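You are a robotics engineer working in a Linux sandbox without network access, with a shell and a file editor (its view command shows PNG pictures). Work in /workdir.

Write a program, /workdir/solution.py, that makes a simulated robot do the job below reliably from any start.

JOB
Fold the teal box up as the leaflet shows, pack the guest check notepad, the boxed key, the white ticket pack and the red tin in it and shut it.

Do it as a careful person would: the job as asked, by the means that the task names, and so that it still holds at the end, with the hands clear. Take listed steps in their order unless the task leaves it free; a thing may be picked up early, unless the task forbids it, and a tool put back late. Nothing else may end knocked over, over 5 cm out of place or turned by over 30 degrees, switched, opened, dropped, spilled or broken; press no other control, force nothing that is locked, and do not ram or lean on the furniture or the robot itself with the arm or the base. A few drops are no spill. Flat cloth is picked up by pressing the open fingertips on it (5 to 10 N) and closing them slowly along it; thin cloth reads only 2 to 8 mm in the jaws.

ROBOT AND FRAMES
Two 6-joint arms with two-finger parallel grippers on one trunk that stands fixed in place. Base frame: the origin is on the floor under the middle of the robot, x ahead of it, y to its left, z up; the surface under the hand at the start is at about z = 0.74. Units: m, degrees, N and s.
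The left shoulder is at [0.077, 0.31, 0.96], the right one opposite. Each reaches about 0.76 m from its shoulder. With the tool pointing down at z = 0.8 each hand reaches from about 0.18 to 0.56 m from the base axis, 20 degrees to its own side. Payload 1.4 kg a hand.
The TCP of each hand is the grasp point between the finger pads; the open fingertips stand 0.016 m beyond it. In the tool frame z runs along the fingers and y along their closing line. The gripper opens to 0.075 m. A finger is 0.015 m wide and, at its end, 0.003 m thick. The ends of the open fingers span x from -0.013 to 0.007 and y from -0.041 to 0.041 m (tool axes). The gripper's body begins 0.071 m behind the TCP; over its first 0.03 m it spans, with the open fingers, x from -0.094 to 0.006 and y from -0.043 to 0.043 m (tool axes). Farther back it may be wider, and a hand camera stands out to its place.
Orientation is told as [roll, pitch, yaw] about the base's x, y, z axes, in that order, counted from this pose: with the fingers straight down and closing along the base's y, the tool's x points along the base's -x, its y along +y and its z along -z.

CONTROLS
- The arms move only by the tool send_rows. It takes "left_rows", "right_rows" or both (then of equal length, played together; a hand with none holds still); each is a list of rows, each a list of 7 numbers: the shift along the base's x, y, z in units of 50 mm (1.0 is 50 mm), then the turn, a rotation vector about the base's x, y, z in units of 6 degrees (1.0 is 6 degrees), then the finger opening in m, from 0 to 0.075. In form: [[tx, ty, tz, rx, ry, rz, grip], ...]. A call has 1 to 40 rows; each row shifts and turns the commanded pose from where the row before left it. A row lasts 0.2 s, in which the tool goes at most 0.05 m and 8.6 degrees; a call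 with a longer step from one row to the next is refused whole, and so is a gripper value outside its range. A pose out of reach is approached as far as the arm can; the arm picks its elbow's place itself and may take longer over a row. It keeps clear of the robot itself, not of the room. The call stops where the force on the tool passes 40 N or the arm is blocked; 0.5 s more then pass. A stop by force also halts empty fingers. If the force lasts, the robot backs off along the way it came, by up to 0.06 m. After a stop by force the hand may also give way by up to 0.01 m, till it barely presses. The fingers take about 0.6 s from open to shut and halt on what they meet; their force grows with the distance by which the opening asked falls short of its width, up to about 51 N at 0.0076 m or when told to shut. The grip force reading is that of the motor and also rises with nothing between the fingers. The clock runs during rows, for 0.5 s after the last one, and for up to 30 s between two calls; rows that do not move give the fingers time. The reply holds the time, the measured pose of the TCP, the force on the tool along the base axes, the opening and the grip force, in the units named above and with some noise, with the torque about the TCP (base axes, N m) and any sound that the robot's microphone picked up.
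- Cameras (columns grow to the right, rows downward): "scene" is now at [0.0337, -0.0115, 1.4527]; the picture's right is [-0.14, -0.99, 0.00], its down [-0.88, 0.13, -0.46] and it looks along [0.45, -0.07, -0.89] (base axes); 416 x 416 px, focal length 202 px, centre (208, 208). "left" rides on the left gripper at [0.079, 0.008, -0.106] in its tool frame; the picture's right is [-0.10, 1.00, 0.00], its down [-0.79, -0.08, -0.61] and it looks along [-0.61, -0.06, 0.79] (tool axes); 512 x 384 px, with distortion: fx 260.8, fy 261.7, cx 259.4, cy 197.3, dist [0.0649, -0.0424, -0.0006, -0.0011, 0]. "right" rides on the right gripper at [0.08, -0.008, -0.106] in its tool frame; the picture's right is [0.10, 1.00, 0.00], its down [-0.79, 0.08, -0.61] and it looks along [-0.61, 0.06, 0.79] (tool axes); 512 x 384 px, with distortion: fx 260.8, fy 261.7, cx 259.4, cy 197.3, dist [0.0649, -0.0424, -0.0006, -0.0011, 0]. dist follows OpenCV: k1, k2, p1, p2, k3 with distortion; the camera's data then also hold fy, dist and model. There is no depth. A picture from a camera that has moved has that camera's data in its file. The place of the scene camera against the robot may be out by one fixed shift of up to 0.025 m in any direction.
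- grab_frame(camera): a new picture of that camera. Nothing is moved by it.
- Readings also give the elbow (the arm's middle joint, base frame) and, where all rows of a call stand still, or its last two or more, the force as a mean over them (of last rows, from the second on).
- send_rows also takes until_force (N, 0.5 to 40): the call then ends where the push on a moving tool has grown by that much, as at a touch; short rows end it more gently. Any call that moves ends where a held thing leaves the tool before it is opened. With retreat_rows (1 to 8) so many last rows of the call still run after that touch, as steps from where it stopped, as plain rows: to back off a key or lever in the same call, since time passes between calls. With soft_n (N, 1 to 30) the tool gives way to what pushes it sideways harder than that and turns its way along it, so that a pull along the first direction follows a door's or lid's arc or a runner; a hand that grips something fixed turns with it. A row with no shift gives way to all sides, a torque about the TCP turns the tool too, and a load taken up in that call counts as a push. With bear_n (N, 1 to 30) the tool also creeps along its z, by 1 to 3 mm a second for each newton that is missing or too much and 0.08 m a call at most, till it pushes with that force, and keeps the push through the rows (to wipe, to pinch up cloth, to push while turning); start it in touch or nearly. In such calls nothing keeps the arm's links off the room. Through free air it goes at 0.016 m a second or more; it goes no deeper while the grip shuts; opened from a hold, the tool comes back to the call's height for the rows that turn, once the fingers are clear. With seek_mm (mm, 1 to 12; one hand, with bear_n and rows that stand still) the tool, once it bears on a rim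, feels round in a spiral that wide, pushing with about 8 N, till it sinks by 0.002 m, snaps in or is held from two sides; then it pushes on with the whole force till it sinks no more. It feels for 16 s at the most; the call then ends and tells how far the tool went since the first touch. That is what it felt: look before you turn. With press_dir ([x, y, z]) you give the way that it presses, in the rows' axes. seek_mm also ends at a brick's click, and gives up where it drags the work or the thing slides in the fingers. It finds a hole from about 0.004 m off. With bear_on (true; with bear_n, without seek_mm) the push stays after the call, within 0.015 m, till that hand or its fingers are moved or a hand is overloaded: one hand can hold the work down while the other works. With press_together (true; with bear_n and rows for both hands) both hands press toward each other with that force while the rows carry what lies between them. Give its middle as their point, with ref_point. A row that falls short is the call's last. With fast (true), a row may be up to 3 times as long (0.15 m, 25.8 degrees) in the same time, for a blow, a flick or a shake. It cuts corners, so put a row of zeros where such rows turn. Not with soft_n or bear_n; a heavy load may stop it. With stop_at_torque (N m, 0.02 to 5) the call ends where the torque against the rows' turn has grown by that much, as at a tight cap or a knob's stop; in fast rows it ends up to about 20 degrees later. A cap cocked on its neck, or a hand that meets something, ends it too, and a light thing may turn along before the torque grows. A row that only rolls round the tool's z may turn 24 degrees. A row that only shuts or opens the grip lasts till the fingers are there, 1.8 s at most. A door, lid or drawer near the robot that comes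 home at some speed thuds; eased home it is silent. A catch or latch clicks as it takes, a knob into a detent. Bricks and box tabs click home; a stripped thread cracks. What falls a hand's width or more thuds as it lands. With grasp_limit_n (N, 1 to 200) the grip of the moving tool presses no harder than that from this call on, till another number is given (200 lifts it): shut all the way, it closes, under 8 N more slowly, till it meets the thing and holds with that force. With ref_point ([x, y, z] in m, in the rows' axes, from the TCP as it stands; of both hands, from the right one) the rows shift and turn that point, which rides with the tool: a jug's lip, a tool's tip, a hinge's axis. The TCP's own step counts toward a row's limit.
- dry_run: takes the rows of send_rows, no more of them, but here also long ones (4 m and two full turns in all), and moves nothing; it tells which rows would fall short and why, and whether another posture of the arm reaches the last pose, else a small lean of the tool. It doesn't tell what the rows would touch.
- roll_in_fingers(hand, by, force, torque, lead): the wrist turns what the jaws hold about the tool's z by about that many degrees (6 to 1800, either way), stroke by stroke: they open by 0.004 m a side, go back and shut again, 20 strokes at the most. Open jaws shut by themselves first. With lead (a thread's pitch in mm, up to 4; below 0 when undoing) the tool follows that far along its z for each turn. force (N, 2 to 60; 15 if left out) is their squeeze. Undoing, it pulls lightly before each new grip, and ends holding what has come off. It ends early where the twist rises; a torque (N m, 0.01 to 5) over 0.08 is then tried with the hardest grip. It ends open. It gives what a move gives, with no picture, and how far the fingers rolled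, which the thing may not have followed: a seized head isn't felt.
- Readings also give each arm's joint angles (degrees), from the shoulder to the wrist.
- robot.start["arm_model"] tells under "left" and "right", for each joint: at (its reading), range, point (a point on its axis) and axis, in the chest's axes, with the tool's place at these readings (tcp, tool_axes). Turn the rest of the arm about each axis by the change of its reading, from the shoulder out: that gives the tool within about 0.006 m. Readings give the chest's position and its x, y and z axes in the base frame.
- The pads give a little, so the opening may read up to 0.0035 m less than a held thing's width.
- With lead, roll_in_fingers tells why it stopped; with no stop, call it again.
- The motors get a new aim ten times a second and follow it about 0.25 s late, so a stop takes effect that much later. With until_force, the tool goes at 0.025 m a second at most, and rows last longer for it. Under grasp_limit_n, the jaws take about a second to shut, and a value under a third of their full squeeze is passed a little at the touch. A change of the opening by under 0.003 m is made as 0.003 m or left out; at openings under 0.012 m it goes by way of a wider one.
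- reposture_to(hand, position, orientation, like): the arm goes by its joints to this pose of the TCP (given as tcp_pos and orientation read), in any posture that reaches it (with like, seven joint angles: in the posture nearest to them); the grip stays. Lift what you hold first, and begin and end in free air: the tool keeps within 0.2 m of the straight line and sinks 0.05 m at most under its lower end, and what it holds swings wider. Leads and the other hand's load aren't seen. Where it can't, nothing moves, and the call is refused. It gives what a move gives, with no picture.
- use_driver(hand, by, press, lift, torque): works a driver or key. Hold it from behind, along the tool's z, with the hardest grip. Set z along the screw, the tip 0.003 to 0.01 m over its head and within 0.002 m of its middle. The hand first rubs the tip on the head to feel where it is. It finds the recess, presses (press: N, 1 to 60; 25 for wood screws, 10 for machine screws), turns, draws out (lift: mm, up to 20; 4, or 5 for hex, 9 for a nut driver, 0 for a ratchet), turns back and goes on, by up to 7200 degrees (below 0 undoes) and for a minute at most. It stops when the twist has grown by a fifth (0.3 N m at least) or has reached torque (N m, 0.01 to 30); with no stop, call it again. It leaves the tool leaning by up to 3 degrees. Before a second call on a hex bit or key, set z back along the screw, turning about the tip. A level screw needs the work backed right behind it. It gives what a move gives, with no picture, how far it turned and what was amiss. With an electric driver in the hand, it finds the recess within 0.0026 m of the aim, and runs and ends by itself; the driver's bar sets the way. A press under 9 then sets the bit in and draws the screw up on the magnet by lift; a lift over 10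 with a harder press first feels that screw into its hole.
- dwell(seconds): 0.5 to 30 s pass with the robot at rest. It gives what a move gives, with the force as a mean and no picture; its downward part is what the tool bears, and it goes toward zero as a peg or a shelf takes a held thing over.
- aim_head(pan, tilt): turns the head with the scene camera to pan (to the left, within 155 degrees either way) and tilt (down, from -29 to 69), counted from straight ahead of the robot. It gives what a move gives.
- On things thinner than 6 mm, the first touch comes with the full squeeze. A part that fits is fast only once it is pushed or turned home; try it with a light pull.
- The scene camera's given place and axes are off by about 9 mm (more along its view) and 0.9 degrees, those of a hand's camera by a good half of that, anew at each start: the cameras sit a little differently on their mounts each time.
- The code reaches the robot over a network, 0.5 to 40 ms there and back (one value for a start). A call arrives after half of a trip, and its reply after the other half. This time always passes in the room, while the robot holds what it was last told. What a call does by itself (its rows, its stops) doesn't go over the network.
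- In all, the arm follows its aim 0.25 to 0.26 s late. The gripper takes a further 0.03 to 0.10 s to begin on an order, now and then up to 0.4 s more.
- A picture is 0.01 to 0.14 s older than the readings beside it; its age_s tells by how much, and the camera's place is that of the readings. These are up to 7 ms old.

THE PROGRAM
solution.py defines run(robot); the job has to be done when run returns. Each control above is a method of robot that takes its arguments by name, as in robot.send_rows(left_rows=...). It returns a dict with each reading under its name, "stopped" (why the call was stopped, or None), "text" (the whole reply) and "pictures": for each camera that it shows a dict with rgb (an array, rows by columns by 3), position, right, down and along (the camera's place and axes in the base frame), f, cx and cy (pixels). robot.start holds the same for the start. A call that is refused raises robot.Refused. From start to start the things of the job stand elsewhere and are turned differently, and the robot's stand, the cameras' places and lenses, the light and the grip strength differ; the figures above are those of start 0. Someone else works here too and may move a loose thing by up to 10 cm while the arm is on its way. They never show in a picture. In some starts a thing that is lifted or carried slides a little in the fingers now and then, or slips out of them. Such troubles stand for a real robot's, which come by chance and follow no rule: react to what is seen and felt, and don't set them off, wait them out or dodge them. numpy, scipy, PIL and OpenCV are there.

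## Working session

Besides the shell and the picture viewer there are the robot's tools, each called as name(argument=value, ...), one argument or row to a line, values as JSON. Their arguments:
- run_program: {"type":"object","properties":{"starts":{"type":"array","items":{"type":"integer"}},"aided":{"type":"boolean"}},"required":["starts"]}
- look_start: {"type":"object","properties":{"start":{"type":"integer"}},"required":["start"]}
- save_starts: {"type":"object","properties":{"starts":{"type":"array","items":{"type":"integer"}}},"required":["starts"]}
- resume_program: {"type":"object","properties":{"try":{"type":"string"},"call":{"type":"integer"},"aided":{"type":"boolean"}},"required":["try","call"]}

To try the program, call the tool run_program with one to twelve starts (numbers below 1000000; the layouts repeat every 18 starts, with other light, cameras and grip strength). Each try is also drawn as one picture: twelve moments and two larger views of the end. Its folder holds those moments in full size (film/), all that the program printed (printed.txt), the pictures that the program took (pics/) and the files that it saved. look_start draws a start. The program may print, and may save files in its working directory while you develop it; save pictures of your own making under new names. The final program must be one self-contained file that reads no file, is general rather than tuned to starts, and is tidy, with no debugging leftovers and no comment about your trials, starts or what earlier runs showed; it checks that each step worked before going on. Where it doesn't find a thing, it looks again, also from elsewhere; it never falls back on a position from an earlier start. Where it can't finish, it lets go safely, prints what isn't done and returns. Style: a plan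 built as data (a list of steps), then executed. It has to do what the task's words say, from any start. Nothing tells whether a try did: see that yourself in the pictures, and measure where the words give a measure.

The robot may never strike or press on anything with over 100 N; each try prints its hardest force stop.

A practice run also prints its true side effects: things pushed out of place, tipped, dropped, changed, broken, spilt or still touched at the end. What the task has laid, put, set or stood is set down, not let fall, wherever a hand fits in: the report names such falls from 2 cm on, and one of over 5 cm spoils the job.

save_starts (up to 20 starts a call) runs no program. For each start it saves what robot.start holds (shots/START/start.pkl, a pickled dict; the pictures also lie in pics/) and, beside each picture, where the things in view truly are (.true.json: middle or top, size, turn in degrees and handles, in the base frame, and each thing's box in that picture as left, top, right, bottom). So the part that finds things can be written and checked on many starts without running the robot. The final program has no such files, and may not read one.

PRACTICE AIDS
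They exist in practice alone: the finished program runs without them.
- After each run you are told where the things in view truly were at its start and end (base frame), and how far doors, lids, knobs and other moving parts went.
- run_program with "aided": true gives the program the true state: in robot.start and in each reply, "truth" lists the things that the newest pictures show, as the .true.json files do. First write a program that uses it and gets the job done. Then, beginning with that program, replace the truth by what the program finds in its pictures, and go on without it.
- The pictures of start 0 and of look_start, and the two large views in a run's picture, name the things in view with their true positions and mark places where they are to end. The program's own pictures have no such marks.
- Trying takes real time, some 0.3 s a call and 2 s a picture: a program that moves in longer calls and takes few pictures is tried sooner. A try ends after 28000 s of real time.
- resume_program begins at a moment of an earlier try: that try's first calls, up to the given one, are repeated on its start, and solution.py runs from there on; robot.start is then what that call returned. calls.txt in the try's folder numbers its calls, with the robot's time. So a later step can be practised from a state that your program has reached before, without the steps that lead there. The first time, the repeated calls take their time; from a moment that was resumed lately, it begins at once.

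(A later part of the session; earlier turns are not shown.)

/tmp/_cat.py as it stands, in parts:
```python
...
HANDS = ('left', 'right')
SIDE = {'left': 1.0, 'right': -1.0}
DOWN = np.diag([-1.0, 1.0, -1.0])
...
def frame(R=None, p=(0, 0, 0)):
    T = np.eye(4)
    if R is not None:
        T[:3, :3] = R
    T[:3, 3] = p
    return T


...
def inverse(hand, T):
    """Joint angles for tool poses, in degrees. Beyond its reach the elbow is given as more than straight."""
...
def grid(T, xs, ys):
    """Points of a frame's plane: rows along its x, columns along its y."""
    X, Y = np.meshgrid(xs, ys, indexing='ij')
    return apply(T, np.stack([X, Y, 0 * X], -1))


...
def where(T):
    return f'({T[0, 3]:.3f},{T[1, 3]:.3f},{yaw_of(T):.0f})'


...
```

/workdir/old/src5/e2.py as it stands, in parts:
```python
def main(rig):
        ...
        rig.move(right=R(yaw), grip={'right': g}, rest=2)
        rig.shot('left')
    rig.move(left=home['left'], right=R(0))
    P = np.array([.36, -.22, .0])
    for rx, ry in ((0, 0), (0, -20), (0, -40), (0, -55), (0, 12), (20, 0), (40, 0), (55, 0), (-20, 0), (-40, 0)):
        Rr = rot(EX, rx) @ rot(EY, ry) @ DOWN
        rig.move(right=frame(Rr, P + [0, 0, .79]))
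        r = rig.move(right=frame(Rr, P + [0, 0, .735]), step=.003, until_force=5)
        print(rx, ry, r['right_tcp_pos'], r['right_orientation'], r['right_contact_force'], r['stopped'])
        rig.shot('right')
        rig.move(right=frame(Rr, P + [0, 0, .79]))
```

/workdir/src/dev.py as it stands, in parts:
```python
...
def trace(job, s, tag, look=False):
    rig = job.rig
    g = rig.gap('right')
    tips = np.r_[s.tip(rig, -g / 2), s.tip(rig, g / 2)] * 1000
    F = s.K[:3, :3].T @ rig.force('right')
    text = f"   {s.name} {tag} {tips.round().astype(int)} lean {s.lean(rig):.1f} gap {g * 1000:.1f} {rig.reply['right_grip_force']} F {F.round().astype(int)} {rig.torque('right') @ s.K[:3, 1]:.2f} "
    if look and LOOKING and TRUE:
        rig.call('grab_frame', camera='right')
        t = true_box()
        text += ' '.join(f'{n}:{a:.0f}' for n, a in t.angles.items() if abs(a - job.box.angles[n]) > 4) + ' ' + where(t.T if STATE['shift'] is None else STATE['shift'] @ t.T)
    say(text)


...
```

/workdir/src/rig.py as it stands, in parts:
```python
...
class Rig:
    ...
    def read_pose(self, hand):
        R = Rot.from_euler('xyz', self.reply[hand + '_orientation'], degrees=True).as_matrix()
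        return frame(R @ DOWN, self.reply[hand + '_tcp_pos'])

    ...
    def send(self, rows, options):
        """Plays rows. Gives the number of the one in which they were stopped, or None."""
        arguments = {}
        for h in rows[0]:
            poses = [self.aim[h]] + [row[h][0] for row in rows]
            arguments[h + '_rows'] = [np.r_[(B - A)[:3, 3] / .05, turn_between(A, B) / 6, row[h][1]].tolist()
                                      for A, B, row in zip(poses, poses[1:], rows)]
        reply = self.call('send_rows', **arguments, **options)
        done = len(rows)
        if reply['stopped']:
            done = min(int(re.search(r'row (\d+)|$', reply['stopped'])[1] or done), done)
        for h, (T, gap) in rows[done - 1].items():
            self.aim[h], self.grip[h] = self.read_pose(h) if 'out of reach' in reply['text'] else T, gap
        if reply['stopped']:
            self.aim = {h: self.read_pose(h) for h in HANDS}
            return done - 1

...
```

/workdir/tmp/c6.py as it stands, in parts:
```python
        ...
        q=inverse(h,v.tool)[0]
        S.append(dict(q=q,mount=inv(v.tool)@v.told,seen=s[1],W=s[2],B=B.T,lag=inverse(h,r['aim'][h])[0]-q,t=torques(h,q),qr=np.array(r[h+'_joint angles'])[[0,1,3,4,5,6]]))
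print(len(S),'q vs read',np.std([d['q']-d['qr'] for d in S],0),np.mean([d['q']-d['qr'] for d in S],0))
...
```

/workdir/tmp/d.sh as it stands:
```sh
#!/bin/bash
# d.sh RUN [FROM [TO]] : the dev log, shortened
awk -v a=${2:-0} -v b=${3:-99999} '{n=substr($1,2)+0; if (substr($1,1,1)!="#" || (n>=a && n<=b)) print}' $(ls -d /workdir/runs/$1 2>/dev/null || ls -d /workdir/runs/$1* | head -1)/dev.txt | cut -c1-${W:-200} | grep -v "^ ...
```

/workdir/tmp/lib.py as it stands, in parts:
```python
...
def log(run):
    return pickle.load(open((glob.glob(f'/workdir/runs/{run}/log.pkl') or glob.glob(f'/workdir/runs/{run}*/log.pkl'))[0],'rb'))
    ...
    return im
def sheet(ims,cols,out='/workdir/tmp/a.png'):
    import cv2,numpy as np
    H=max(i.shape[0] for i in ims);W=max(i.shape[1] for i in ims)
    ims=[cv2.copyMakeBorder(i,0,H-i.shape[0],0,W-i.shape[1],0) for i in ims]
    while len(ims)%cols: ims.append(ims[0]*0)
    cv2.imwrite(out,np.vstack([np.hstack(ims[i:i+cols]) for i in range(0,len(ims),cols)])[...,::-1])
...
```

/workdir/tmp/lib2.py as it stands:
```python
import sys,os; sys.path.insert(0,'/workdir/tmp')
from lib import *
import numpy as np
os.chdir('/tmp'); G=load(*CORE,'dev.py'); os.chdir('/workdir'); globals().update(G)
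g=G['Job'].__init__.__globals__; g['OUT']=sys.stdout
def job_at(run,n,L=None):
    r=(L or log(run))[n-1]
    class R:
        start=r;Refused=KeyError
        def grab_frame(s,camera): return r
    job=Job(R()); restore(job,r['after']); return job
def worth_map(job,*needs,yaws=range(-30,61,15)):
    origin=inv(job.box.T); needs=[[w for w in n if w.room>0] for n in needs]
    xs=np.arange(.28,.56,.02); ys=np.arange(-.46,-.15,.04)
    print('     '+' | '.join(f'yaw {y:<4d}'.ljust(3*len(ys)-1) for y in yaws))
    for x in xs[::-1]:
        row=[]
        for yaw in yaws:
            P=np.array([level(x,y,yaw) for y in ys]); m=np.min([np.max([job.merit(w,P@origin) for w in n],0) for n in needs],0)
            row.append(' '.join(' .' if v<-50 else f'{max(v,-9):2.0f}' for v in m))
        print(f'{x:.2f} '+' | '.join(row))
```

```bash
cd /workdir; F='see.*shares \[0.[6-9][0-9]*\] \|out of reach\|choose\| heel \|spot'; W=140 tmp/d.sh 060_start5 0 390 | grep -v "$F" | head -70; echo; echo =====9;  W=140 tmp/d.sh 060_start9 | grep -v "$F" | head -60
```

```text
#0 STEP 0 find the box and the things t=0
#36 STEP 1 fold up the sides t=74
#44    side- leant [-15  -2  44  15] lean 16.4 gap 61.6 9.4 F [ 1  0 19] 0.85 
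#45    side- leant [-16  -3  22  17] lean 26.6 gap 42.9 0.1 F [-2 -1 19] 0.40 
#56    side- climbed [-10  48  -8  47] lean -1.9 gap 1.2 55.5 F [ 0 -1 10] 0.28 side-:86 (0.388,-0.199,-167)
#59    side- held [-27  41 -26  41] lean 31.9 gap 0.8 56.4 F [-3  0  9] -0.00 side-:123 (0.395,-0.197,-166)
#65   see right (0.395,-0.199,-165) shares [0.7, 0.7, 0.67] err [-1  2  1] side-:71>61/66
#68    side- pinned [-32  -1  43  -2] lean -0.8 gap 74.9 0.3 F [-1  0 13] 0.61 
#71    side- swept [-34   0 -20  11] lean 37.4 gap 17.9 0.2 F [ 0 -1 13] 0.13 side-:139 (0.396,-0.198,-166)
#75   see right (0.399,-0.198,-166) shares [0.78, 0.78] err [-4  2  0] side-:89>80/82
#75  slide right side- along 0.000 slant 0 flip -1 cost 0.0 room 99 (0.399,-0.198,-166) -> (0.410,-0.160,90)
#85  arrange fold_panel (0.408,-0.159,91) worth 12.0 best 12.0 (0.410,-0.180,45) gain -3.5
#88   see right (0.407,-0.155,92) shares [0.58] err [ 3 -1 -1] side-:89>89/82
#96    side+ leant [-11   0  50  18] lean 16.1 gap 64.0 7.5 F [ 0 -1 20] 0.78 
#97    side+ leant [-6  1 31 20] lean 27.3 gap 41.7 0.1 F [ 0 -1 17] 0.40 
#101   see right (0.408,-0.150,91) shares [0.54] err [ 5  0 -1] side-:89>89/82
#108    side+ climbed [-4 48 -3 47] lean -2.0 gap 1.2 50.2 F [-1 -1 11] 0.27 side-:81 side+:86 (0.408,-0.160,91)
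#111    side+ held [-30  41 -29  41] lean 30.7 gap 1.2 49.7 F [0 0 6] -0.02 side-:81 side+:121 (0.410,-0.161,92)
#117   see right (0.410,-0.154,93) shares [0.59, 0.59, 0.49] err [ 3 -2  1] side-:89>89/81 side+:71>64/65
#120    side+ pinned [-29   1  46   1] lean 0.1 gap 74.9 0.0 F [-2  0 14] 0.61 
#123    side+ swept [-30   2 -16  13] lean 37.5 gap 17.9 0.0 F [ 1  1 14] 0.06 side-:81 side+:137 (0.409,-0.154,92)
#127   see right (0.409,-0.154,92) shares [0.6, 0.59] err [0 0 0] side-:89>89/81 side+:89>81/81
#127 STEP 2 loosen the inner wall t=210
#127  arrange loosen_inner_wall (0.409,-0.154,92) worth 4.6 best 12.0 (0.410,-0.180,45) gain 3.9
#127  slide right side- along 0.000 slant 0 flip -1 cost 0.0 room 99 (0.409,-0.154,92) -> (0.410,-0.180,45)
#137  arrange loosen_inner_wall (0.409,-0.175,46) worth 12.0 best 12.0 (0.410,-0.180,45) gain -2.6
#145    inner leant [-9 -3 39 12] lean 16.9 gap 50.3 0.1 F [ 0  1 18] 0.45 
#146    inner leant [-6 -2 -6 -2] lean 36.7 gap 0.0 39.3 F [-3  0 13] -0.10 
#147 STEP 3 turn in the ears t=243
#147  arrange fold_ears (0.413,-0.174,47) worth -133.7 best 12.0 (0.410,-0.220,30) gain 142.5
#147  slide right side- along 0.000 slant 0 flip -1 cost 0.0 room 99 (0.413,-0.174,47) -> (0.410,-0.220,30)
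#157  arrange fold_ears (0.413,-0.213,31) worth 11.4 best 12.0 (0.410,-0.220,30) gain -2.0
#172   see right (0.419,-0.211,32) shares [0.6, 0.58, 0.59] err [ 4 -1  0] inner:13>14/-1 side-:89>89/82 side+:89>87/81 front ear+:83>86/80
#184   see right (0.423,-0.208,32) shares [0.62, 0.55, 0.53] err [4 0 0] inner:13>13/-1 side-:89>89/82 side+:89>83/82 back ear+:83>82/82
#196   see right (0.418,-0.209,32) shares [0.71, 0.61, 0.69] err [0 1 0] inner:13>13/-1 back ear-:83>79/82 side+:89>84/82
#208   see right (0.422,-0.210,32) shares [0.72, 0.68, 0.7] err [ 0 -1 -1] inner:13>11/-1 front ear-:83>83/83 side+:89>85/82
#208 STEP 4 fold up the front wall and roll the inner wall over the ears t=376
#208  arrange fold_front (0.422,-0.210,32) worth -138.3 best 8.3 (0.410,-0.240,10) gain 143.4
#209  slide right side- along 0.000 slant 0 flip 1 cost 0.0 room 99 (0.422,-0.210,32) -> (0.410,-0.240,10)
#219  arrange fold_front (0.400,-0.211,26) worth -118.4 best 8.3 (0.380,-0.240,15) gain 123.8
#220  slide right side- along 0.000 slant 0 flip 1 cost 0.0 room 99 (0.400,-0.211,26) -> (0.380,-0.240,15)
#230  arrange fold_front (0.385,-0.217,23) worth -1.7 best 8.3 (0.380,-0.240,15) gain 7.2
#231  slide right side- along 0.000 slant 0 flip 1 cost 0.0 room 99 (0.385,-0.217,23) -> (0.380,-0.240,15)
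#241  arrange fold_front (0.382,-0.218,22) worth -0.1 best 8.3 (0.380,-0.240,15) gain 5.6
#242  slide right side- along 0.000 slant 0 flip 1 cost 0.0 room 99 (0.382,-0.218,22) -> (0.380,-0.240,15)
#252  arrange fold_front (0.383,-0.219,22) worth -0.3 best 8.3 (0.380,-0.240,15) gain 5.8
#253  slide right side- along 0.000 slant 0 flip 1 cost 0.0 room 99 (0.383,-0.219,22) -> (0.380,-0.240,15)
#273    inner climbed [-12  22 -12  22] lean -1.8 gap 0.0 41.8 F [ 1  0 -1] 0.00 inner:0 side-:82 side+:82 (0.385,-0.216,23)
#284    inner climbed [-10  22 -10  22] lean -1.7 gap 0.0 39.7 F [ 0  0 -1] 0.04 inner:0 side-:82 side+:82 (0.385,-0.216,23)
#293    inner leant [-9  1 47 19] lean 18.1 gap 58.1 5.4 F [ 2  1 15] 0.37 
#294    inner leant [-6  0 45 21] lean 22.4 gap 54.2 10.8 F [ 3  1 16] 0.42 
#305    inner climbed [-10  22 -10  22] lean -1.6 gap 0.0 42.9 F [ 0  0 -1] -0.00 inner:0 side-:82 side+:82 (0.385,-0.216,23)
#316    inner climbed [-10  21 -10  21] lean -1.6 gap 0.0 42.0 F [0 1 1] 0.04 inner:0 side-:82 side+:82 (0.384,-0.215,23)
#325    inner leant [-6  1 47 19] lean 18.6 gap 55.8 5.1 F [ 2  3 14] 0.43 
#326    inner leant [-5  0 45 21] lean 22.2 gap 54.2 8.5 F [ 1  1 18] 0.47 
#337    inner climbed [-9 23 -9 23] lean -1.7 gap 0.0 42.9 F [1 1 0] 0.01 inner:1 side-:82 side+:82 (0.384,-0.215,23)
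#348    inner climbed [-10  23 -10  23] lean -1.9 gap 0.0 38.3 F [1 2 0] 0.00 inner:0 side-:82 side+:82 (0.384,-0.215,23)
#357    inner leant [-6  0 47 18] lean 18.2 gap 56.2 7.2 F [ 0 -1 19] 0.51 
#358    inner leant [-6  0 45 20] lean 21.6 gap 54.2 7.3 F [ 3  0 19] 0.45 
#369    inner climbed [-10  23 -10  23] lean -1.6 gap 0.0 42.5 F [0 0 0] -0.01 inner:1 side-:82 side+:82 (0.383,-0.214,22)
#380    inner climbed [-9 21 -9 21] lean -1.7 gap 0.0 43.2 F [ 0  1 -1] 0.03 inner:1 side-:82 side+:82 (0.383,-0.214,23)
#381 FAILED the fingers did not get hold of the inner
#388  arrange fold_front (0.383,-0.215,23) worth -0.4 best 8.3 (0.380,-0.240,15) gain 5.9
#389  slide right side- along 0.000 slant 0 flip 1 cost 0.0 room 99 (0.383,-0.215,23) -> (0.380,-0.240,15)
  File "solution.py", line 2056, in run
    main(job)
    ~~~~^^^^^
  File "solution.py", line 2044, in main
    steps(job)
    ~~~~~^^^^^

=====9
#0 STEP 0 find the box and the things t=0
#36 STEP 1 fold up the sides t=76
#44    side- leant [-6  1 43 16] lean 16.1 gap 51.3 0.0 F [ 1 -1 20] 0.53 
#45    side- leant [-5  2 23 15] lean 25.9 gap 30.3 0.1 F [ 0  0 15] 0.21 
#56    side- climbed [ 8 29  8 29] lean 1.1 gap 0.0 41.5 F [ 0 -1  0] 0.01 side-:3 (0.485,-0.324,37)
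#67    side- climbed [ 9 29  9 29] lean 1.5 gap 0.0 37.5 F [ 1 -1  0] -0.03 side-:3 (0.490,-0.316,37)
#79    side- leant [-10   1  52  20] lean 16.8 gap 63.9 7.3 F [ 0  0 20] 0.66 
#80    side- leant [-4  2 45 29] lean 29.1 gap 55.8 5.4 F [ 3  0 19] 0.45 
#91    side- climbed [-6 47 -5 47] lean -1.6 gap 1.0 53.8 F [ 1 -2 10] 0.13 side-:87 (0.498,-0.313,38)
#94    side- held [-28  41 -27  41] lean 30.6 gap 1.0 54.1 F [ 0 -2  6] -0.09 side-:121 (0.498,-0.313,37)
#100   see right (0.496,-0.316,37) shares [0.77, 0.7, 0.67] err [0 0 0] side-:71>66/65
#103    side- pinned [-30   1  45   1] lean -0.0 gap 75.1 0.0 F [ 0  0 14] 0.57 
#106    side- swept [-29   2 -15  14] lean 38.0 gap 18.0 0.1 F [ 2  0 14] 0.07 side-:138 (0.493,-0.318,37)
#110   see right (0.494,-0.318,37) shares [0.79, 0.79] err [0 0 0] side-:89>84/81
#110  arrange fold_panel (0.494,-0.318,37) worth 2.8 best 12.0 (0.455,-0.320,20) gain 6.1
#110  slide right side- along 0.000 slant 0 flip -1 cost 0.0 room 99 (0.494,-0.318,37) -> (0.455,-0.320,20)
#120  arrange fold_panel (0.456,-0.321,20) worth 12.0 best 12.0 (0.455,-0.320,20) gain -2.5
#128    side+ leant [-14  -1  27  10] lean 15.4 gap 42.2 0.1 F [-1  0 21] 0.42 
#129    side+ leant [-13  -1   6   8] lean 25.9 gap 21.1 0.0 F [-1  0 16] 0.15 
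#138    side+ leant [-9 -1 47 17] lean 18.2 gap 58.8 4.7 F [ 2 -1 15] 0.49 
#139   ! stop ['pry', 'lift_edge', 'take_panel'] stopped in row 3 (right hand): the arm was blocked (hand on something outside); the command
#139    side+ leant [ 5  5 45 29] lean 32.1 gap 46.9 0.1 F [-2  0  1] -0.12 
#150    side+ climbed [-7 42 -6 42] lean -1.5 gap 1.0 54.4 F [2 1 9] 0.10 side-:80 side+:88 (0.441,-0.323,20)
#153    side+ held [-25  35 -24  36] lean 31.2 gap 1.0 54.0 F [-1  1  8] -0.15 side-:80 side+:122 (0.442,-0.324,20)
#159   see right (0.436,-0.326,19) shares [0.8, 0.73, 0.71] err [0 1 1] side-:89>89/80 side+:71>66/66
#162    side+ pinned [-39   1  35  -2] lean -2.1 gap 73.8 0.1 F [-4  1 14] -0.42 
#163   ! stop ['overbend', 'fold_panel', 'fold_sides'] stopped in row 12 (right hand): the held thing left the tool; the commanded pose is n
#166    side+ swept [-32  -1 -19   9] lean 37.3 gap 17.0 0.1 F [-2  1 17] 0.06 side-:80 side+:123 (0.425,-0.332,19)
#170   see right (0.421,-0.332,18) shares [0.7, 0.75] err [-1  1  0] side-:89>89/80 side+:89>73/73
#170 FAILED the side+ did not stay up
#174  arrange fold_panel (0.423,-0.332,19) worth 7.8 best 12.0 (0.455,-0.320,20) gain 1.4
#174  slide right side- along 0.000 slant 0 flip -1 cost 0.0 room 99 (0.423,-0.332,19) -> (0.455,-0.320,20)
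#184  arrange fold_panel (0.442,-0.325,18) worth 11.5 best 12.0 (0.455,-0.320,20) gain -2.1
#191    side+ pinned [-45   3  29  -2] lean -4.2 gap 74.5 0.1 F [-3  2 18] -0.60 
#192   ! stop ['overbend', 'fold_panel', 'fold_sides'] stopped in row 12 (right hand): the arm was blocked; the commanded pose is now the me
#194    side+ swept [-21   7  -7  19] lean 39.7 gap 18.0 0.3 F [1 0 0] -0.02 side-:81 side+:119 (0.437,-0.329,18)
#198   see right (0.431,-0.331,18) shares [0.77, 0.77] err [-1  0  0] side-:89>85/81 side+:89>77/76
#198 STEP 2 loosen the inner wall t=309
#198  arrange loosen_inner_wall (0.431,-0.331,18) worth 9.4 best 12.0 (0.440,-0.320,10) gain -0.1
#210    inner leant [-14  -2  52  14] lean 13.3 gap 68.0 15.2 F [ 0  0 27] 0.92 
#211    inner leant [-6  0 39 36] lean 38.7 gap 58.1 2.5 F [ 5 -2 13] 0.48 
#212 STEP 3 turn in the ears t=330
#212  arrange fold_ears (0.433,-0.331,18) worth -104.0 best 11.8 (0.425,-0.340,0) gain 112.9
#212  slide right side- along 0.000 slant 0 flip -1 cost 0.0 room 99 (0.433,-0.331,18) -> (0.425,-0.340,0)
#222  arrange fold_ears (0.412,-0.345,-1) worth 9.0 best 11.8 (0.425,-0.340,0) gain 0.2
#222  slide right side- along 0.000 slant 0 flip 1 cost 0.0 room 99 (0.412,-0.345,-1) -> (0.425,-0.340,0)
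#232  arrange fold_ears (0.404,-0.344,-2) worth 6.9 best 11.8 (0.425,-0.340,0) gain 2.2
#232  slide right side- along 0.000 slant 0 flip 1 cost 0.0 room 99 (0.404,-0.344,-2) -> (0.425,-0.340,0)
#242  arrange fold_ears (0.406,-0.343,-2) worth 7.3 best 11.8 (0.425,-0.340,0) gain 1.8
#242  slide right side- along 0.000 slant 0 flip 1 cost 0.0 room 99 (0.406,-0.343,-2) -> (0.425,-0.340,0)
#252  arrange fold_ears (0.405,-0.342,-2) worth 7.2 best 11.8 (0.425,-0.340,0) gain 1.9
#252  slide right side- along 0.000 slant 0 flip 1 cost 0.0 room 99 (0.405,-0.342,-2) -> (0.425,-0.340,0)
#270 FAILED the front ear+ is not between the fingers
#277  arrange fold_ears (0.409,-0.340,-1) worth 8.2 best 11.8 (0.425,-0.340,0) gain 1.0
#277  slide right side- along 0.000 slant 0 flip 1 cost 0.0 room 99 (0.409,-0.340,-1) -> (0.425,-0.340,0)
#287  arrange fold_ears (0.405,-0.340,-2) worth 7.3 best 11.8 (0.425,-0.340,0) gain 1.8
#287  slide right side- along 0.000 slant 0 flip 1 cost 0.0 room 99 (0.405,-0.340,-2) -> (0.425,-0.340,0)
#297  arrange fold_ears (0.405,-0.341,-2) worth 7.3 best 11.8 (0.425,-0.340,0) gain 1.8
#297  slide right side- along 0.000 slant 0 flip 1 cost 0.0 room 99 (0.405,-0.341,-2) -> (0.425,-0.340,0)
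#307  arrange fold_ears (0.402,-0.342,-2) worth 6.8 best 11.8 (0.425,-0.340,0) gain 2.3
```

```bash
cd /workdir; F='see.*shares \[0.[6-9][0-9]*\] \|out of reach\|choose\|tipping'; W=150 tmp/d.sh 060_start8 | grep -v "$F" | head -120; echo; echo =====12;  W=140 tmp/d.sh 060_start12 | grep -v "$F" | head -12
```

```text
#0 STEP 0 find the box and the things t=0
#36   spot guest check notepad scene (0.381,0.039,48) 0.95 true (0.385,0.041,-131) z 0.740
#36   spot boxed key scene (0.612,0.054,48) 1.67 true (0.622,0.053,48) z 0.740
#36   spot white ticket pack scene (0.504,0.129,174) 1.64 true (0.507,0.128,-8) z 0.740
#36   spot red tin scene (0.513,-0.066,0) 1.25 true (0.522,-0.067,4) z 0.740
#36 STEP 1 fold up the sides t=71
#44    side+ leant [-8 -1 47 17] lean 17.1 gap 58.3 7.1 F [ 1 -1 21] 0.59 
#45    side+ leant [-3 -1 -3 -1] lean 25.6 gap 0.0 0.0 F [-1 -3 17] -0.01 
#56    side+ climbed [-12  20 -12  20] lean -2.8 gap 0.0 43.6 F [ 1  0 -1] -0.00 side+:7 (0.343,-0.386,-1)
#67    side+ climbed [-8 47 -7 47] lean -2.1 gap 1.0 56.9 F [ 0 -1 10] 0.17 side+:85 (0.333,-0.385,-1)
#70    side+ held [-29  39 -29  40] lean 30.7 gap 0.9 57.6 F [-3  0 10] -0.03 side+:121 (0.334,-0.386,-1)
#76   see right (0.339,-0.387,-1) shares [0.81, 0.7, 0.68] err [3 0 1] side+:71>64/65
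#79    side+ pinned [-32   0  43  -1] lean -0.9 gap 75.0 0.0 F [-2  0 14] 0.46 
#82    side+ swept [-31   0 -17  11] lean 37.5 gap 18.0 0.4 F [ 1  2 13] -0.00 side+:138 (0.339,-0.388,-1)
#86   see right (0.341,-0.388,-1) shares [0.82, 0.82] err [2 0 1] side+:89>81/82
#86  arrange fold_panel (0.341,-0.388,-1) worth -105.5 best 12.0 (0.405,-0.360,20) gain 114.1
#86  slide right side+ along 0.000 slant 0 flip 1 cost 0.0 room 99 (0.341,-0.388,-1) -> (0.405,-0.360,20)
#96  arrange fold_panel (0.406,-0.360,20) worth 12.0 best 12.0 (0.405,-0.360,20) gain -2.5
#104    side- leant [-10   0  53  20] lean 17.5 gap 66.1 8.0 F [ 2  1 20] 0.66 
#105    side- leant [-8  1 39 27] lean 29.0 gap 53.4 0.0 F [ 3 -1 19] 0.39 
#116    side- climbed [ 2 34  2 34] lean 0.9 gap 0.0 42.0 F [ 1 -1  1] 0.01 side+:81 (0.418,-0.356,20)
#127    side- climbed [-10  47  -9  47] lean -2.4 gap 1.0 56.9 F [-1 -1 10] 0.12 side-:84 side+:80 (0.432,-0.353,21)
#130    side- held [-32  42 -31  42] lean 30.6 gap 0.9 57.5 F [1 0 6] -0.08 side-:121 side+:80 (0.432,-0.353,20)
#136   see right (0.429,-0.350,21) shares [0.82, 0.82, 0.71] err [0 1 0] side-:71>66/65 side+:89>84/80
#139    side- pinned [-31  -1  44  -1] lean -0.1 gap 74.7 0.1 F [ 0  1 15] 0.60 
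#142    side- swept [-27   1 -14  13] lean 38.9 gap 17.7 0.4 F [ 2  1 12] 0.01 side-:139 side+:80 (0.425,-0.353,20)
#146   see right (0.427,-0.352,20) shares [0.8, 0.8] err [0 0 1] side-:89>84/82 side+:89>84/80
#146 STEP 2 loosen the inner wall t=213
#146  arrange loosen_inner_wall (0.427,-0.352,20) worth 7.0 best 12.0 (0.420,-0.360,20) gain 2.4
#146  slide right side- along 0.000 slant 0 flip -1 cost 0.0 room 99 (0.427,-0.352,20) -> (0.420,-0.360,20)
#156  arrange loosen_inner_wall (0.423,-0.355,20) worth 7.0 best 12.0 (0.420,-0.360,20) gain 2.4
#156  slide right side- along 0.000 slant 0 flip -1 cost 0.0 room 99 (0.423,-0.355,20) -> (0.420,-0.360,20)
#166  arrange loosen_inner_wall (0.424,-0.357,20) worth 12.0 best 12.0 (0.420,-0.360,20) gain -2.5
#174    inner leant [-9  0 49 18] lean 17.3 gap 60.5 9.1 F [ 1 -1 19] 0.57 
#175    inner leant [-6  0 24 25] lean 40.1 gap 38.8 0.1 F [ 0  1 18] 0.14 
#176 STEP 3 turn in the ears t=249
#176  arrange fold_ears (0.429,-0.357,21) worth -110.0 best 12.0 (0.360,-0.360,-5) gain 118.5
#176  slide right side- along 0.000 slant 0 flip -1 cost 0.0 room 99 (0.429,-0.357,21) -> (0.360,-0.360,-5)
#186  arrange fold_ears (0.366,-0.358,-4) worth 12.0 best 12.0 (0.360,-0.360,-5) gain -2.6
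#201   see right (0.369,-0.359,-4) shares [0.73, 0.69, 0.69] err [3 0 0] inner:13>12/2 front ear+:83>83/82
#213   see right (0.369,-0.358,-4) shares [0.8, 0.73, 0.7] err [1 1 0] inner:13>13/2 back ear+:83>82/82
#225   see right (0.366,-0.357,-4) shares [0.73, 0.7, 0.73] err [-1  1  0] inner:13>13/2 back ear-:83>80/83
#237   see right (0.369,-0.359,-4) shares [0.72, 0.7, 0.73] err [1 0 0] inner:13>11/2 front ear-:83>85/82
#237 STEP 4 fold up the front wall and roll the inner wall over the ears t=382
#237  arrange fold_front (0.369,-0.359,-4) worth 3.6 best 6.5 (0.345,-0.360,-5) gain 0.3
#238  slide right side- along 0.000 slant 0 flip 1 cost 0.0 room 99 (0.369,-0.359,-4) -> (0.345,-0.360,-5)
#248  arrange fold_front (0.352,-0.360,-5) worth 5.6 best 6.5 (0.345,-0.360,-5) gain -1.7
#261    inner climbed [-8 26 -8 26] lean -1.2 gap 0.0 44.2 F [1 1 0] -0.02 inner:5 side-:83 side+:82 (0.356,-0.359,-4)
#272    inner climbed [10 47 12 47] lean 2.4 gap 1.6 56.9 F [ 1 -2 13] 0.10 inner:70 side-:83 side+:82 (0.357,-0.359,-4)
#275    front raised [-38  84 -37  84] lean 54.8 gap 0.8 55.5 F [ 1 -2  1] -0.14 front:82 inner:60 side-:81 front ear-:88 side+:80 front ear+:88 (0.35
#280   see right (0.361,-0.359,-4) shares [0.7, 0.7, 0.6] err [3 0 1] front:42>42/44 top:8>7/1 side-:89>88/81 side+:89>86/80
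#284    front up [-18  76  19  51] lean -34.2 gap 44.7 0.1 F [3 3 0] -0.02 front:88 top:3 inner:51 side-:79 front ear-:89 side+:79 front ear+:89 (0.35
#290   ! stop ['roll_inner', 'fold_front', 'carry_out'] stopped in row 2 (right hand): the held thing left the tool; the commanded pose is now the mea
#291   ! stop ['roll_inner', 'fold_front', 'carry_out'] stopped in row 7 (right hand): the held thing left the tool; the commanded pose is now the mea
#295    front rolled [-5 12  0 12] lean 0.0 gap 5.2 56.8 F [1 0 4] -0.07 front:90 top:53 inner:126 front ear-:90 front ear+:90 (0.356,-0.359,-4)
#298    front heel 0 [-18  31   3  30] lean -4.1 gap 20.4 0.2 F [0 0 1] 0.00 front:89 top:37 inner:118 front ear-:90 front ear+:90 (0.355,-0.359,-4)
#300    front heel 12 [-17  24   3  22] lean -4.1 gap 20.4 1.1 F [-1 -2 15] -0.15 front:89 top:42 inner:116 front ear-:90 front ear+:90 (0.355,-0.359,
#302    front heel 25 [-21  20   0  18] lean -5.3 gap 20.4 3.1 F [ 2 -4 25] -0.25 front:90 top:83 inner:77 front ear-:91 front ear+:91 (0.355,-0.359,-
#303   ! stop ['press_ridge', 'lock_inner', 'fold_front'] stopped in row 3 (right hand): the held thing left the tool; the commanded pose is now the m
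#305    front heel 0 [-17  24   3  23] lean -1.2 gap 19.9 0.6 F [-1 -1  3] -0.00 front:89 top:69 inner:92 front ear-:90 front ear+:90 (0.354,-0.359,-4
#309    front heel 8 [-5 23  1 23] lean 0.5 gap 6.3 6.6 F [-1  0 12] -0.05 front:90 top:70 inner:110 front ear-:90 front ear+:90 (0.354,-0.359,-4)
#311    front heel 15 [-5 21  2 21] lean 0.4 gap 6.3 7.9 F [ 0 -2 17] -0.04 front:90 top:79 inner:101 front ear-:90 front ear+:90 (0.354,-0.359,-4)
#312   heard click, click
#313    front heel 28 [-5 18  1 18] lean 0.2 gap 6.4 7.6 F [ 1 -1 30] -0.08 front:90 top:89 inner:92 front ear-:90 front ear+:90 (0.354,-0.359,-4)
#315    front heel 30 [-8 16 -2 16] lean -0.3 gap 6.4 7.9 F [ 4 -5 31] -0.19 front:90 top:89 inner:92 front ear-:90 front ear+:90 (0.354,-0.359,-4)
#320   see right (0.355,-0.358,-4) shares [0.76, 0.7] err [0 1 0] front:90>90/90 top:88>89/88 inner:92>93/91
#320 STEP 5 fold up the first wing t=500
#320  arrange fold_panel (0.355,-0.358,-4) worth 11.0 best 12.0 (0.345,-0.360,-5) gain -2.6
#329    wing- leant [-13  -2  49  -3] lean -0.8 gap 61.2 14.5 F [ 0  1 25] 1.01 
#330   ! stop ['pry', 'lift_edge', 'take_panel'] stopped in row 4 (right hand): the force on the tool passed its limit at 41 N (the readings are from 
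#330    wing- leant [-6  2 50 20] lean 17.9 gap 58.6 0.1 F [0 0 1] -0.01 
#341    wing- climbed [-10  35  -9  35] lean -2.8 gap 1.0 57.2 F [ 0 -1 12] 0.08 wing-:86 (0.365,-0.357,-4)
#344    wing- held [-24  31 -23  32] lean 31.2 gap 0.9 56.5 F [ 0 -1  9] -0.09 wing-:121 (0.365,-0.357,-4)
#350   see right (0.363,-0.361,-4) shares [0.91, 0.58, 0.57] err [-3 -1  0] wing-:71>66/66
#353    wing- pinned [-34  -2  40  -2] lean -0.4 gap 74.7 0.0 F [ 1 -1 19] 0.71 
#356    wing- swept [-31   1 -18  12] lean 38.3 gap 17.3 0.1 F [ 1 -1 14] 0.05 wing-:147 (0.361,-0.359,-4)
#360   see right (0.361,-0.362,-4) shares [0.78, 0.72] err [-2 -1  0] wing-:89>88/87
#360 STEP 6 fold up the second wing t=562
#360  arrange fold_panel (0.361,-0.362,-4) worth 12.0 best 12.0 (0.360,-0.360,-5) gain -2.5
#368    wing+ leant [-11  -2  42  14] lean 16.5 gap 56.1 7.8 F [ 1  2 22] 0.57 
#369    wing+ leant [-6 -1 16 10] lean 27.8 gap 24.6 0.0 F [-4  1 23] 0.17 
#380    wing+ climbed [-3 39 -2 39] lean -0.8 gap 1.0 56.4 F [-1  0 12] 0.09 wing+:88 (0.365,-0.362,-3)
#383    wing+ held [-21  31 -20  32] lean 32.1 gap 0.9 56.7 F [-3 -1 10] -0.06 wing+:123 (0.368,-0.361,-3)
#389   see right (0.372,-0.361,-3) shares [0.81, 0.72, 0.73] err [-1  1  0] wing+:71>66/66
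#392    wing+ pinned [-27  -1  47  -1] lean -0.0 gap 74.6 0.3 F [-1 -1 16] 0.57 
#395    wing+ swept [-28  -1 -14  10] lean 38.8 gap 18.0 0.1 F [-1 -1 16] 0.03 wing+:135 (0.374,-0.362,-2)
#399   see right (0.375,-0.361,-2) shares [0.8, 0.8] err [1 1 0] wing+:89>81/80
#399 STEP 7 fold up the flap t=617
#399  arrange fold_panel (0.375,-0.361,-2) worth 12.0 best 12.0 (0.375,-0.360,5) gain -2.6
#410    flap leant [-7 -1 45 13] lean 14.7 gap 54.5 7.6 F [ 0  1 25] 0.78 
#411    flap leant [-3  0 39 22] lean 27.8 gap 48.2 5.8 F [-1  0 24] 0.58 
#422    flap climbed [ 9 39 10 39] lean -0.6 gap 1.0 55.6 F [ 0  0 10] 0.07 flap:88 wing+:80 (0.377,-0.348,-2)
#425    flap held [-9 38 -9 38] lean 14.1 gap 0.9 55.2 F [-1  1  9] 0.09 flap:103 wing+:80 (0.377,-0.348,-2)
#431   see right (0.379,-0.341,-2) shares [0.68, 0.44, 0.42] err [0 4 0] flap:61>62/60 wing+:89>88/80
#431 STEP 8 fold up the back wall t=663
#431  arrange fold_back (0.379,-0.341,-2) worth -117.8 best 12.0 (0.390,-0.340,25) gain 126.4
#431  slide right side- along 0.000 slant 0 flip -1 cost 0.0 room 99 (0.379,-0.341,-2) -> (0.390,-0.340,25)
#441  arrange fold_back (0.400,-0.337,26) worth 11.7 best 12.0 (0.405,-0.340,25) gain -2.6
#456    front tipped [-144  146 -143  151] lean 76.4 gap 5.7 57.2 F [-1  0  5] 0.20 top:82 inner:99 back:75 back ear-:89 wing+:80 back ear+:89 (0.384,
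#458    front back [-12  30  -7  30] lean 1.2 gap 5.7 56.8 F [0 1 2] 0.08 top:81 inner:99 wing+:80 (0.396,-0.329,28)
#462   see (0.396,-0.328,28) shares [0.7, 0.53] err [1 1 0] top:88>89/80 inner:92>93/99 back:27>28/29 wing+:89>87/80
#462 STEP 9 seat the front wall t=709
#462  arrange seat_ridge (0.396,-0.328,28) worth 11.0 best 12.0 (0.390,-0.320,30) gain -1.6
#467    front heel 0 [-19  67  10  67] lean 0.3 gap 29.7 0.1 F [-1  1  0] 0.07 top:80 inner:99 wing+:80 (0.396,-0.329,28)
#469    front heel 0 [-19  28  11  28] lean 0.4 gap 29.7 0.2 F [0 0 0] 0.03 top:80 inner:99 wing+:80 (0.396,-0.329,28)
#471    front heel 8 [-20  20  10  19] lean -0.1 gap 29.8 0.3 F [-1 -3 11] -0.10 top:80 inner:99 wing+:80 (0.396,-0.329,28)
#473    front heel 15 [-20  18  10  18] lean -0.6 gap 29.8 1.1 F [-3 -4 18] -0.14 top:82 inner:98 wing+:80 (0.396,-0.328,28)
#475    front heel 25 [-21  15   8  15] lean -1.0 gap 29.8 0.3 F [-1 -6 27] -0.25 wing+:80 (0.396,-0.328,28)
#477    front heel 0 [-21  23   9  23] lean -0.3 gap 29.7 0.1 F [0 0 0] 0.00 wing+:80 (0.396,-0.328,28)
#480 STEP 10 lay the box ready for packing t=729
#480  arrange lay_ready (0.395,-0.328,28) worth 12.0 best 12.0 (0.390,-0.320,30) gain -2.6
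#480 STEP 11 pack the guest check notepad t=729
#481   spot guest check notepad scene (0.381,0.040,48) 0.97 (0.404,-0.319,51) -0.05 true (0.385,0.041,-131) z 0.740
#482  carry guest check notepad right 10 cost 2.0 room 99 merit 10.0 (0.381,0.040,48) -> (0.380,-0.299,28)
#484   spot guest check notepad right (0.395,0.054,48) 0.77 (0.295,-0.328,0) 0.25 true (0.385,0.041,-131) z 0.740
#494   spot guest check notepad right (0.376,-0.267,135) 0.41 (0.371,-0.296,30) 0.74 true (0.372,-0.297,-151) z 0.742
#496   spot guest check notepad scene (0.384,-0.263,120) 0.52 (0.371,-0.295,30) 1.68 true (0.372,-0.297,-151) z 0.742
#496 STEP 12 pack the boxed key t=758
#497   spot boxed key scene (0.612,0.055,48) 1.67 (0.404,-0.352,27) -0.05 true (0.622,0.053,48) z 0.740
#500   spot boxed key left (0.614,0.065,48) 1.31 (0.322,-0.358,72) 0.25 true (0.622,0.053,48) z 0.740

=====12
#0 STEP 0 find the box and the things t=0
#36   spot guest check notepad scene (0.558,0.018,153) 1.29 true (0.562,0.014,-29) z 0.740
#36   spot boxed key scene (0.240,0.072,81) 1.51 true (0.247,0.075,-99) z 0.740
#36   spot white ticket pack scene (0.393,0.129,171) 1.56 true (0.398,0.129,170) z 0.740
#36   spot red tin scene (0.231,-0.057,0) 0.33 true (0.238,-0.056,-145) z 0.742
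#37   spot red tin scene (0.231,-0.056,0) 0.32 true (0.238,-0.056,-145) z 0.742
#39   spot red tin scene (0.228,-0.059,0) 0.48 true (0.238,-0.056,-145) z 0.742
#41   spot red tin scene (0.237,-0.053,0) 0.39 true (0.238,-0.056,-145) z 0.742
#41 FAILED the red tin was not found
#78   spot guest check notepad scene (0.558,0.018,153) 1.32 true (0.562,0.014,-29) z 0.740
#78   spot boxed key scene (0.240,0.072,81) 1.51 true (0.247,0.075,-99) z 0.740
#78   spot white ticket pack scene (0.393,0.129,171) 1.62 true (0.398,0.129,170) z 0.740
```

```bash
cd /workdir; cat > tmp/q.py <<'P'
from lib2 import *
import matplotlib; matplotlib.use('Agg'); import matplotlib.pyplot as plt
runs=['060_start1','060_start3','060_start5','060_start8','060_start9']
fig,ax=plt.subplots(5,6,figsize=(16,11))
for ri,run in enumerate(runs):
    L=log(run); D=[]
    for i in range(1,len(L)):
        r=L[i]
        if r['control']!='send_rows' or r['stopped'] or 'out of reach' in r['text'] or 'after' not in r or 'after' not in L[i-1]: continue
        h='right'
        if h+'_rows' not in r['args']: continue
        if r['right_tcp_pos'][2]<.80 or r['right_grip_force']>3: continue
        rows=np.array(r['args'][h+'_rows'])
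        # rebuild commanded path backwards from the aim before
        T=L[i-1]['after']['aim'][h]; qs=[inverse(h,T)]
        for row in rows:
            T=frame(Rot.from_rotvec(np.radians(row[3:6]*6)).as_matrix()@T[:3,:3],T[:3,3]+row[:3]*.05); qs.append(inverse(h,T))
        qs=np.array(qs); qm=np.array(r[h+'_joint angles'])[[0,1,3,4,5,6]]
        R=Rot.from_euler('xyz',r[h+'_orientation'],degrees=True).as_matrix(); qp=inverse(h,frame(R@DOWN,r[h+'_tcp_pos']))
        # last monotone travel for each joint
        d=[]
        for j in range(6):
            x=qs[:,j]; k=len(x)-1
            while k>0 and abs(x[k]-x[-1])<1.5: k-=1
            d.append(x[-1]-x[k])
        D.append(np.r_[qp-qs[-1],d,np.hypot(r['right_tcp_pos'][0]-.06,r['right_tcp_pos'][1]+.3)])
    D=np.array(D)
    for j in range(6):
        ax[ri,j].scatter(D[:,12],D[:,j],c=np.where(D[:,6+j]>1.4,'r',np.where(D[:,6+j]<-1.4,'b','0.7')),s=9); ax[ri,j].set_ylim(-2.5,2.5); ax[ri,j].grid()
plt.tight_layout(); plt.savefig('tmp/a.png',dpi=80)
P
python3 tmp/q.py 2>&1 | tail -3 || (cd tmp; python3 q.py)
```

```text
    import matplotlib; matplotlib.use('Agg'); import matplotlib.pyplot as plt
    ^^^^^^^^^^^^^^^^^
ModuleNotFoundError: No module named 'matplotlib'
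```

```bash
cd /workdir; cat > tmp/fr.py <<'P'
from lib2 import *
def path_of(L,i,h):
    r=L[i]; rows=np.array(r['args'][h+'_rows'])
    T=L[i-1]['after']['aim'][h]; qs=[inverse(h,T)]
    for row in rows:
        T=frame(Rot.from_rotvec(np.radians(row[3:6]*6)).as_matrix()@T[:3,:3],T[:3,3]+row[:3]*.05); qs.append(inverse(h,T))
    return np.array(qs)
def data(run,h):
    L=log(run); D=[]
    for i in range(1,len(L)):
        r=L[i]
        if r['control']!='send_rows' or r['stopped'] or 'out of reach' in r['text'] or 'after' not in r or 'after' not in L[i-1]: continue
        if h+'_rows' not in r['args']: continue
        if r[h+'_tcp_pos'][2]<.80 or r[h+'_grip_force']>3 or np.linalg.norm(r[h+'_contact_force'])>5: continue
        qs=path_of(L,i,h)
        R=Rot.from_euler('xyz',r[h+'_orientation'],degrees=True).as_matrix(); qp=inverse(h,frame(R@DOWN,r[h+'_tcp_pos']))
        d=[]
        for j in range(6):
            x=qs[:,j]; k=len(x)-1
            while k>0 and abs(x[k]-x[-1])<1.5: k-=1
            d.append(x[-1]-x[k])
        D.append(np.r_[qp-qs[-1],d,np.hypot(r[h+'_tcp_pos'][0]-.06,r[h+'_tcp_pos'][1]-.3*SIDE[h]),i])
    return np.array(D)
if __name__=='__main__':
  for run in ['060_start1','060_start3','060_start5','060_start8','060_start9']:
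   for h in HANDS:
    D=data(run,h); out=[]
    for j in range(6):
        p,m=D[D[:,6+j]>1.4,j],D[D[:,6+j]<-1.4,j]
        out.append(f'{np.median(p):5.2f}±{p.std():.2f} {np.median(m):5.2f}±{m.std():.2f}')
    print(run[9:],h[0],len(D),' | '.join(out))
P
cd tmp; python3 fr.py
```

```text
1 l 30 -0.10±0.29  0.05±1.13 | -0.04±0.20  0.15±0.32 |  0.08±0.31  0.26±0.99 | -0.02±0.90 -0.16±0.28 | -0.18±0.08  0.10±1.13 | -0.04±1.09  0.13±0.30
1 r 71  0.02±0.35 -0.01±0.27 | -0.41±0.74 -0.10±0.84 |  0.13±1.06  0.19±0.75 | -0.03±0.82 -0.03±1.07 | -0.31±0.38  0.01±0.44 | -0.03±0.26  0.28±0.22
3 l 36 -0.04±0.13  0.13±0.98 | -0.23±0.21  0.07±0.30 |  0.00±0.25  0.28±0.60 | -0.24±0.66 -0.16±0.31 | -0.16±0.11  0.21±0.96 | -0.05±0.85  0.24±0.13
3 r 98 -0.13±0.18  0.06±0.26 | -0.34±1.01  0.13±1.49 |  0.11±1.75  0.44±2.03 | -0.30±1.53 -0.08±1.18 | -0.06±0.10  0.22±0.64 | -0.22±0.22  0.08±0.32
5 l 9 -0.07±0.06 -0.28±0.20 | -0.57±0.34  0.15±0.17 | -0.08±0.22  0.79±0.53 | -0.37±0.35  0.19±0.11 | -0.33±0.10 -0.32±0.32 | -0.10±0.16  0.26±0.10
5 r 111  0.20±0.31  0.41±0.25 | -0.21±0.23  0.17±0.55 |  0.08±1.39  0.51±0.67 | -0.59±0.64  0.03±1.47 | -0.22±0.22  0.28±0.70 |  0.03±0.25  0.41±0.28
8 l 12 -0.16±0.16  0.13±0.23 | -0.38±0.08  0.04±0.32 |  0.12±0.40  0.07±0.26 | -0.17±0.28  0.13±0.25 | -0.17±0.17  0.06±0.16 | -0.04±0.28  0.02±0.27
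8 r 85 -0.08±0.42  0.33±0.78 | -0.26±0.50  0.28±0.73 |  0.07±0.90  0.45±0.79 | -0.65±1.10 -0.50±1.10 | -0.29±0.66  0.22±0.42 | -0.16±0.66  0.09±0.38
9 l 15 -0.14±0.18 -0.08±0.16 | -0.38±0.15  0.15±0.26 |  0.09±0.24  0.20±0.22 | -0.13±0.13 -0.01±0.24 | -0.22±0.10  0.04±0.12 | -0.24±0.16  0.08±0.06
9 r 89 -0.76±0.78 -0.05±1.87 |  0.34±1.86  2.42±1.79 |  1.13±2.26  1.13±1.81 |  0.29±1.77  0.29±2.12 | -0.25±0.67  0.16±0.04 |  0.18±1.34  0.28±0.51
```

```bash
cd /workdir/tmp; cat > q.py <<'P'
from lib2 import *
for run in ('060_start9','060_start3'):
  L=log(run); h='right'; out=[]
  for i,r in enumerate(L[:420]):
    if r['control']!='send_rows' or 'after' not in r: continue
    if r['stopped'] or 'out of reach' in r['text']:
        out.append(f"\n#{i+1} STOP {(r['stopped'] or 'reach')[:300]}\n"); continue
    if h+'_rows' not in r['args'] or 'travel' not in r['stack']: continue
    R=Rot.from_euler('xyz',r[h+'_orientation'],degrees=True).as_matrix(); T=frame(R@DOWN,r[h+'_tcp_pos']); A=r['after']['aim'][h]
    out.append(f"{i+1}:{((T-A)[:3,3]*1000).round().astype(int).tolist()}".replace(' ',''))
  print(run,' '.join(out))
print(log('060_start9')[162]['text'])
P
python3 q.py
```

```text
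060_start9 1:[1,-1,0] 5:[0,-1,1] 7:[0,-1,1] 9:[0,0,0] 11:[-1,1,1] 13:[1,1,1] 15:[0,-1,2] 17:[0,0,0] 19:[0,0,-1] 37:[2,0,3] 47:[-1,0,-2] 58:[-1,1,-2] 69:[-1,1,-2] 82:[-2,0,-2] 98:[1,0,2] 111:[-1,0,2] 121:[-1,-1,3] 131:[-2,-1,-3] 
#139 STOP stopped in row 3 (right hand): the arm was blocked (hand on something outside); the commanded pose is now the measured one
 141:[-9,1,-10] 157:[-6,1,-3] 
#163 STOP stopped in row 12 (right hand): the held thing left the tool; the commanded pose is now the measured one
 173:[-13,-1,-12] 175:[-12,-1,-10] 185:[-12,-1,-8] 186:[-12,-1,-9] 
#192 STOP stopped in row 12 (right hand): the arm was blocked; the commanded pose is now the measured one
 199:[-14,-2,-12] 213:[-14,-2,-12] 223:[-15,-1,-15] 233:[-14,-1,-14] 243:[-15,-1,-14] 253:[-14,-1,-15] 266:[-15,0,-13] 273:[-15,-1,-14] 278:[-14,-1,-13] 288:[-14,-1,-15] 298:[-14,-1,-15] 308:[-14,-1,-15] 318:[-14,-1,-15] 331:[-14,0,-12] 338:[-15,-1,-14] 343:[-14,-1,-12] 353:[-15,-2,-14] 363:[-15,-1,-15] 373:[-15,-1,-15] 383:[-14,-2,-14] 396:[-15,-1,-12] 403:[-15,-2,-15] 408:[-14,-2,-14] 418:[-15,-2,-16]
060_start3 1:[1,-1,0] 5:[-1,0,0] 7:[0,-1,1] 9:[0,-1,-1] 11:[0,0,0] 13:[0,1,0] 15:[-1,-1,1] 17:[0,-1,1] 19:[0,0,0] 43:[1,-1,1] 47:[0,-1,-1] 49:[0,-1,1] 51:[0,-1,-1] 53:[0,-1,-1] 55:[-1,0,0] 57:[-1,-1,0] 59:[0,-2,1] 61:[0,0,1] 85:[0,-2,1] 89:[0,0,1] 91:[-2,-2,1] 93:[-1,-1,0] 95:[-1,-1,0] 97:[-1,0,-1] 99:[-1,-2,1] 101:[0,-1,1] 103:[0,-2,-1] 121:[0,-2,2] 137:[-2,-2,-2] 148:[-2,-1,-2] 159:[-1,-2,-2] 174:[-1,0,-2] 190:[1,-1,1] 203:[0,-1,-3] 219:[1,-1,1] 229:[1,-2,1] 239:[-2,-1,-4] 255:[-1,0,1] 
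#261 STOP stopped in row 12 (right hand): the arm was blocked (hand on something outside); the commanded pose is now the measured one
 270:[-9,-3,-7] 272:[-8,-3,-4] 285:[-7,-3,-5] 302:[-8,-2,-5] 312:[-7,-2,-6] 322:[-7,-2,-6] 332:[-7,-2,-6] 342:[-7,-2,-7] 
#352 STOP reach
 
#353 STOP reach
 
#354 STOP reach
 355:[-9,-3,-5] 367:[-8,-3,-5] 379:[-7,-3,-6] 
#382 STOP reach
 386:[-1,0,-2] 
#391 STOP reach
 
#392 STOP reach
 
#393 STOP reach
 394:[0,1,-3] 
#397 STOP reach
 
#399 STOP stopped in row 5 (right hand): the held thing left the tool; the commanded pose is now the measured one
 409:[0,1,-1] 414:[1,0,0]
clock: 241.3
left_tcp_pos: [0.2411, 0.4475, 1.0047]
left_orientation: [-0.7, -0.2, 31.7]
left_contact_force: [-0.8, 1.0, -0.4]
left_mean force: [0.02, -0.1, -0.07]
left_wrist_torque: [-0.03, 0.02, 0.01]
left_finger_gap: 0.0751
left_grip_force: 0.0
left_joint angles: [-38.4, 1.2, 0.0, 97.8, 80.9, 89.3, -6.7]
left_elbow: [0.0801, 0.3161, 1.2242]
right_tcp_pos: [0.5056, -0.2775, 0.7702]
right_orientation: [-40.8, 2.0, 113.0]
right_contact_force: [0.0, 0.2, 1.0]
right_mean force: [0.48, 1.28, 11.54]
right_wrist_torque: [0.07, -0.07, 0.02]
right_finger_gap: 0.0177
right_grip_force: 0.5
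right_joint angles: [4.3, 34.4, 0.0, 133.2, -27.3, 79.4, -105.6]
right_elbow: [0.229, -0.287, 1.1779]
right joints allow a turn about the tool's z of: [230.0, -10.0]
chest position: [-0.0001, -0.0001, 0.9602]
chest axes: [[1.0, 0.0, 0.0], [0.0, 1.0, 0.0], [0.0, 0.0, 1.0]]
head pan, tilt: [-9.9, 60.0]
stops so far: 1
stopped in row 12 (right hand): the held thing left the tool; the commanded pose is now the measured one
```

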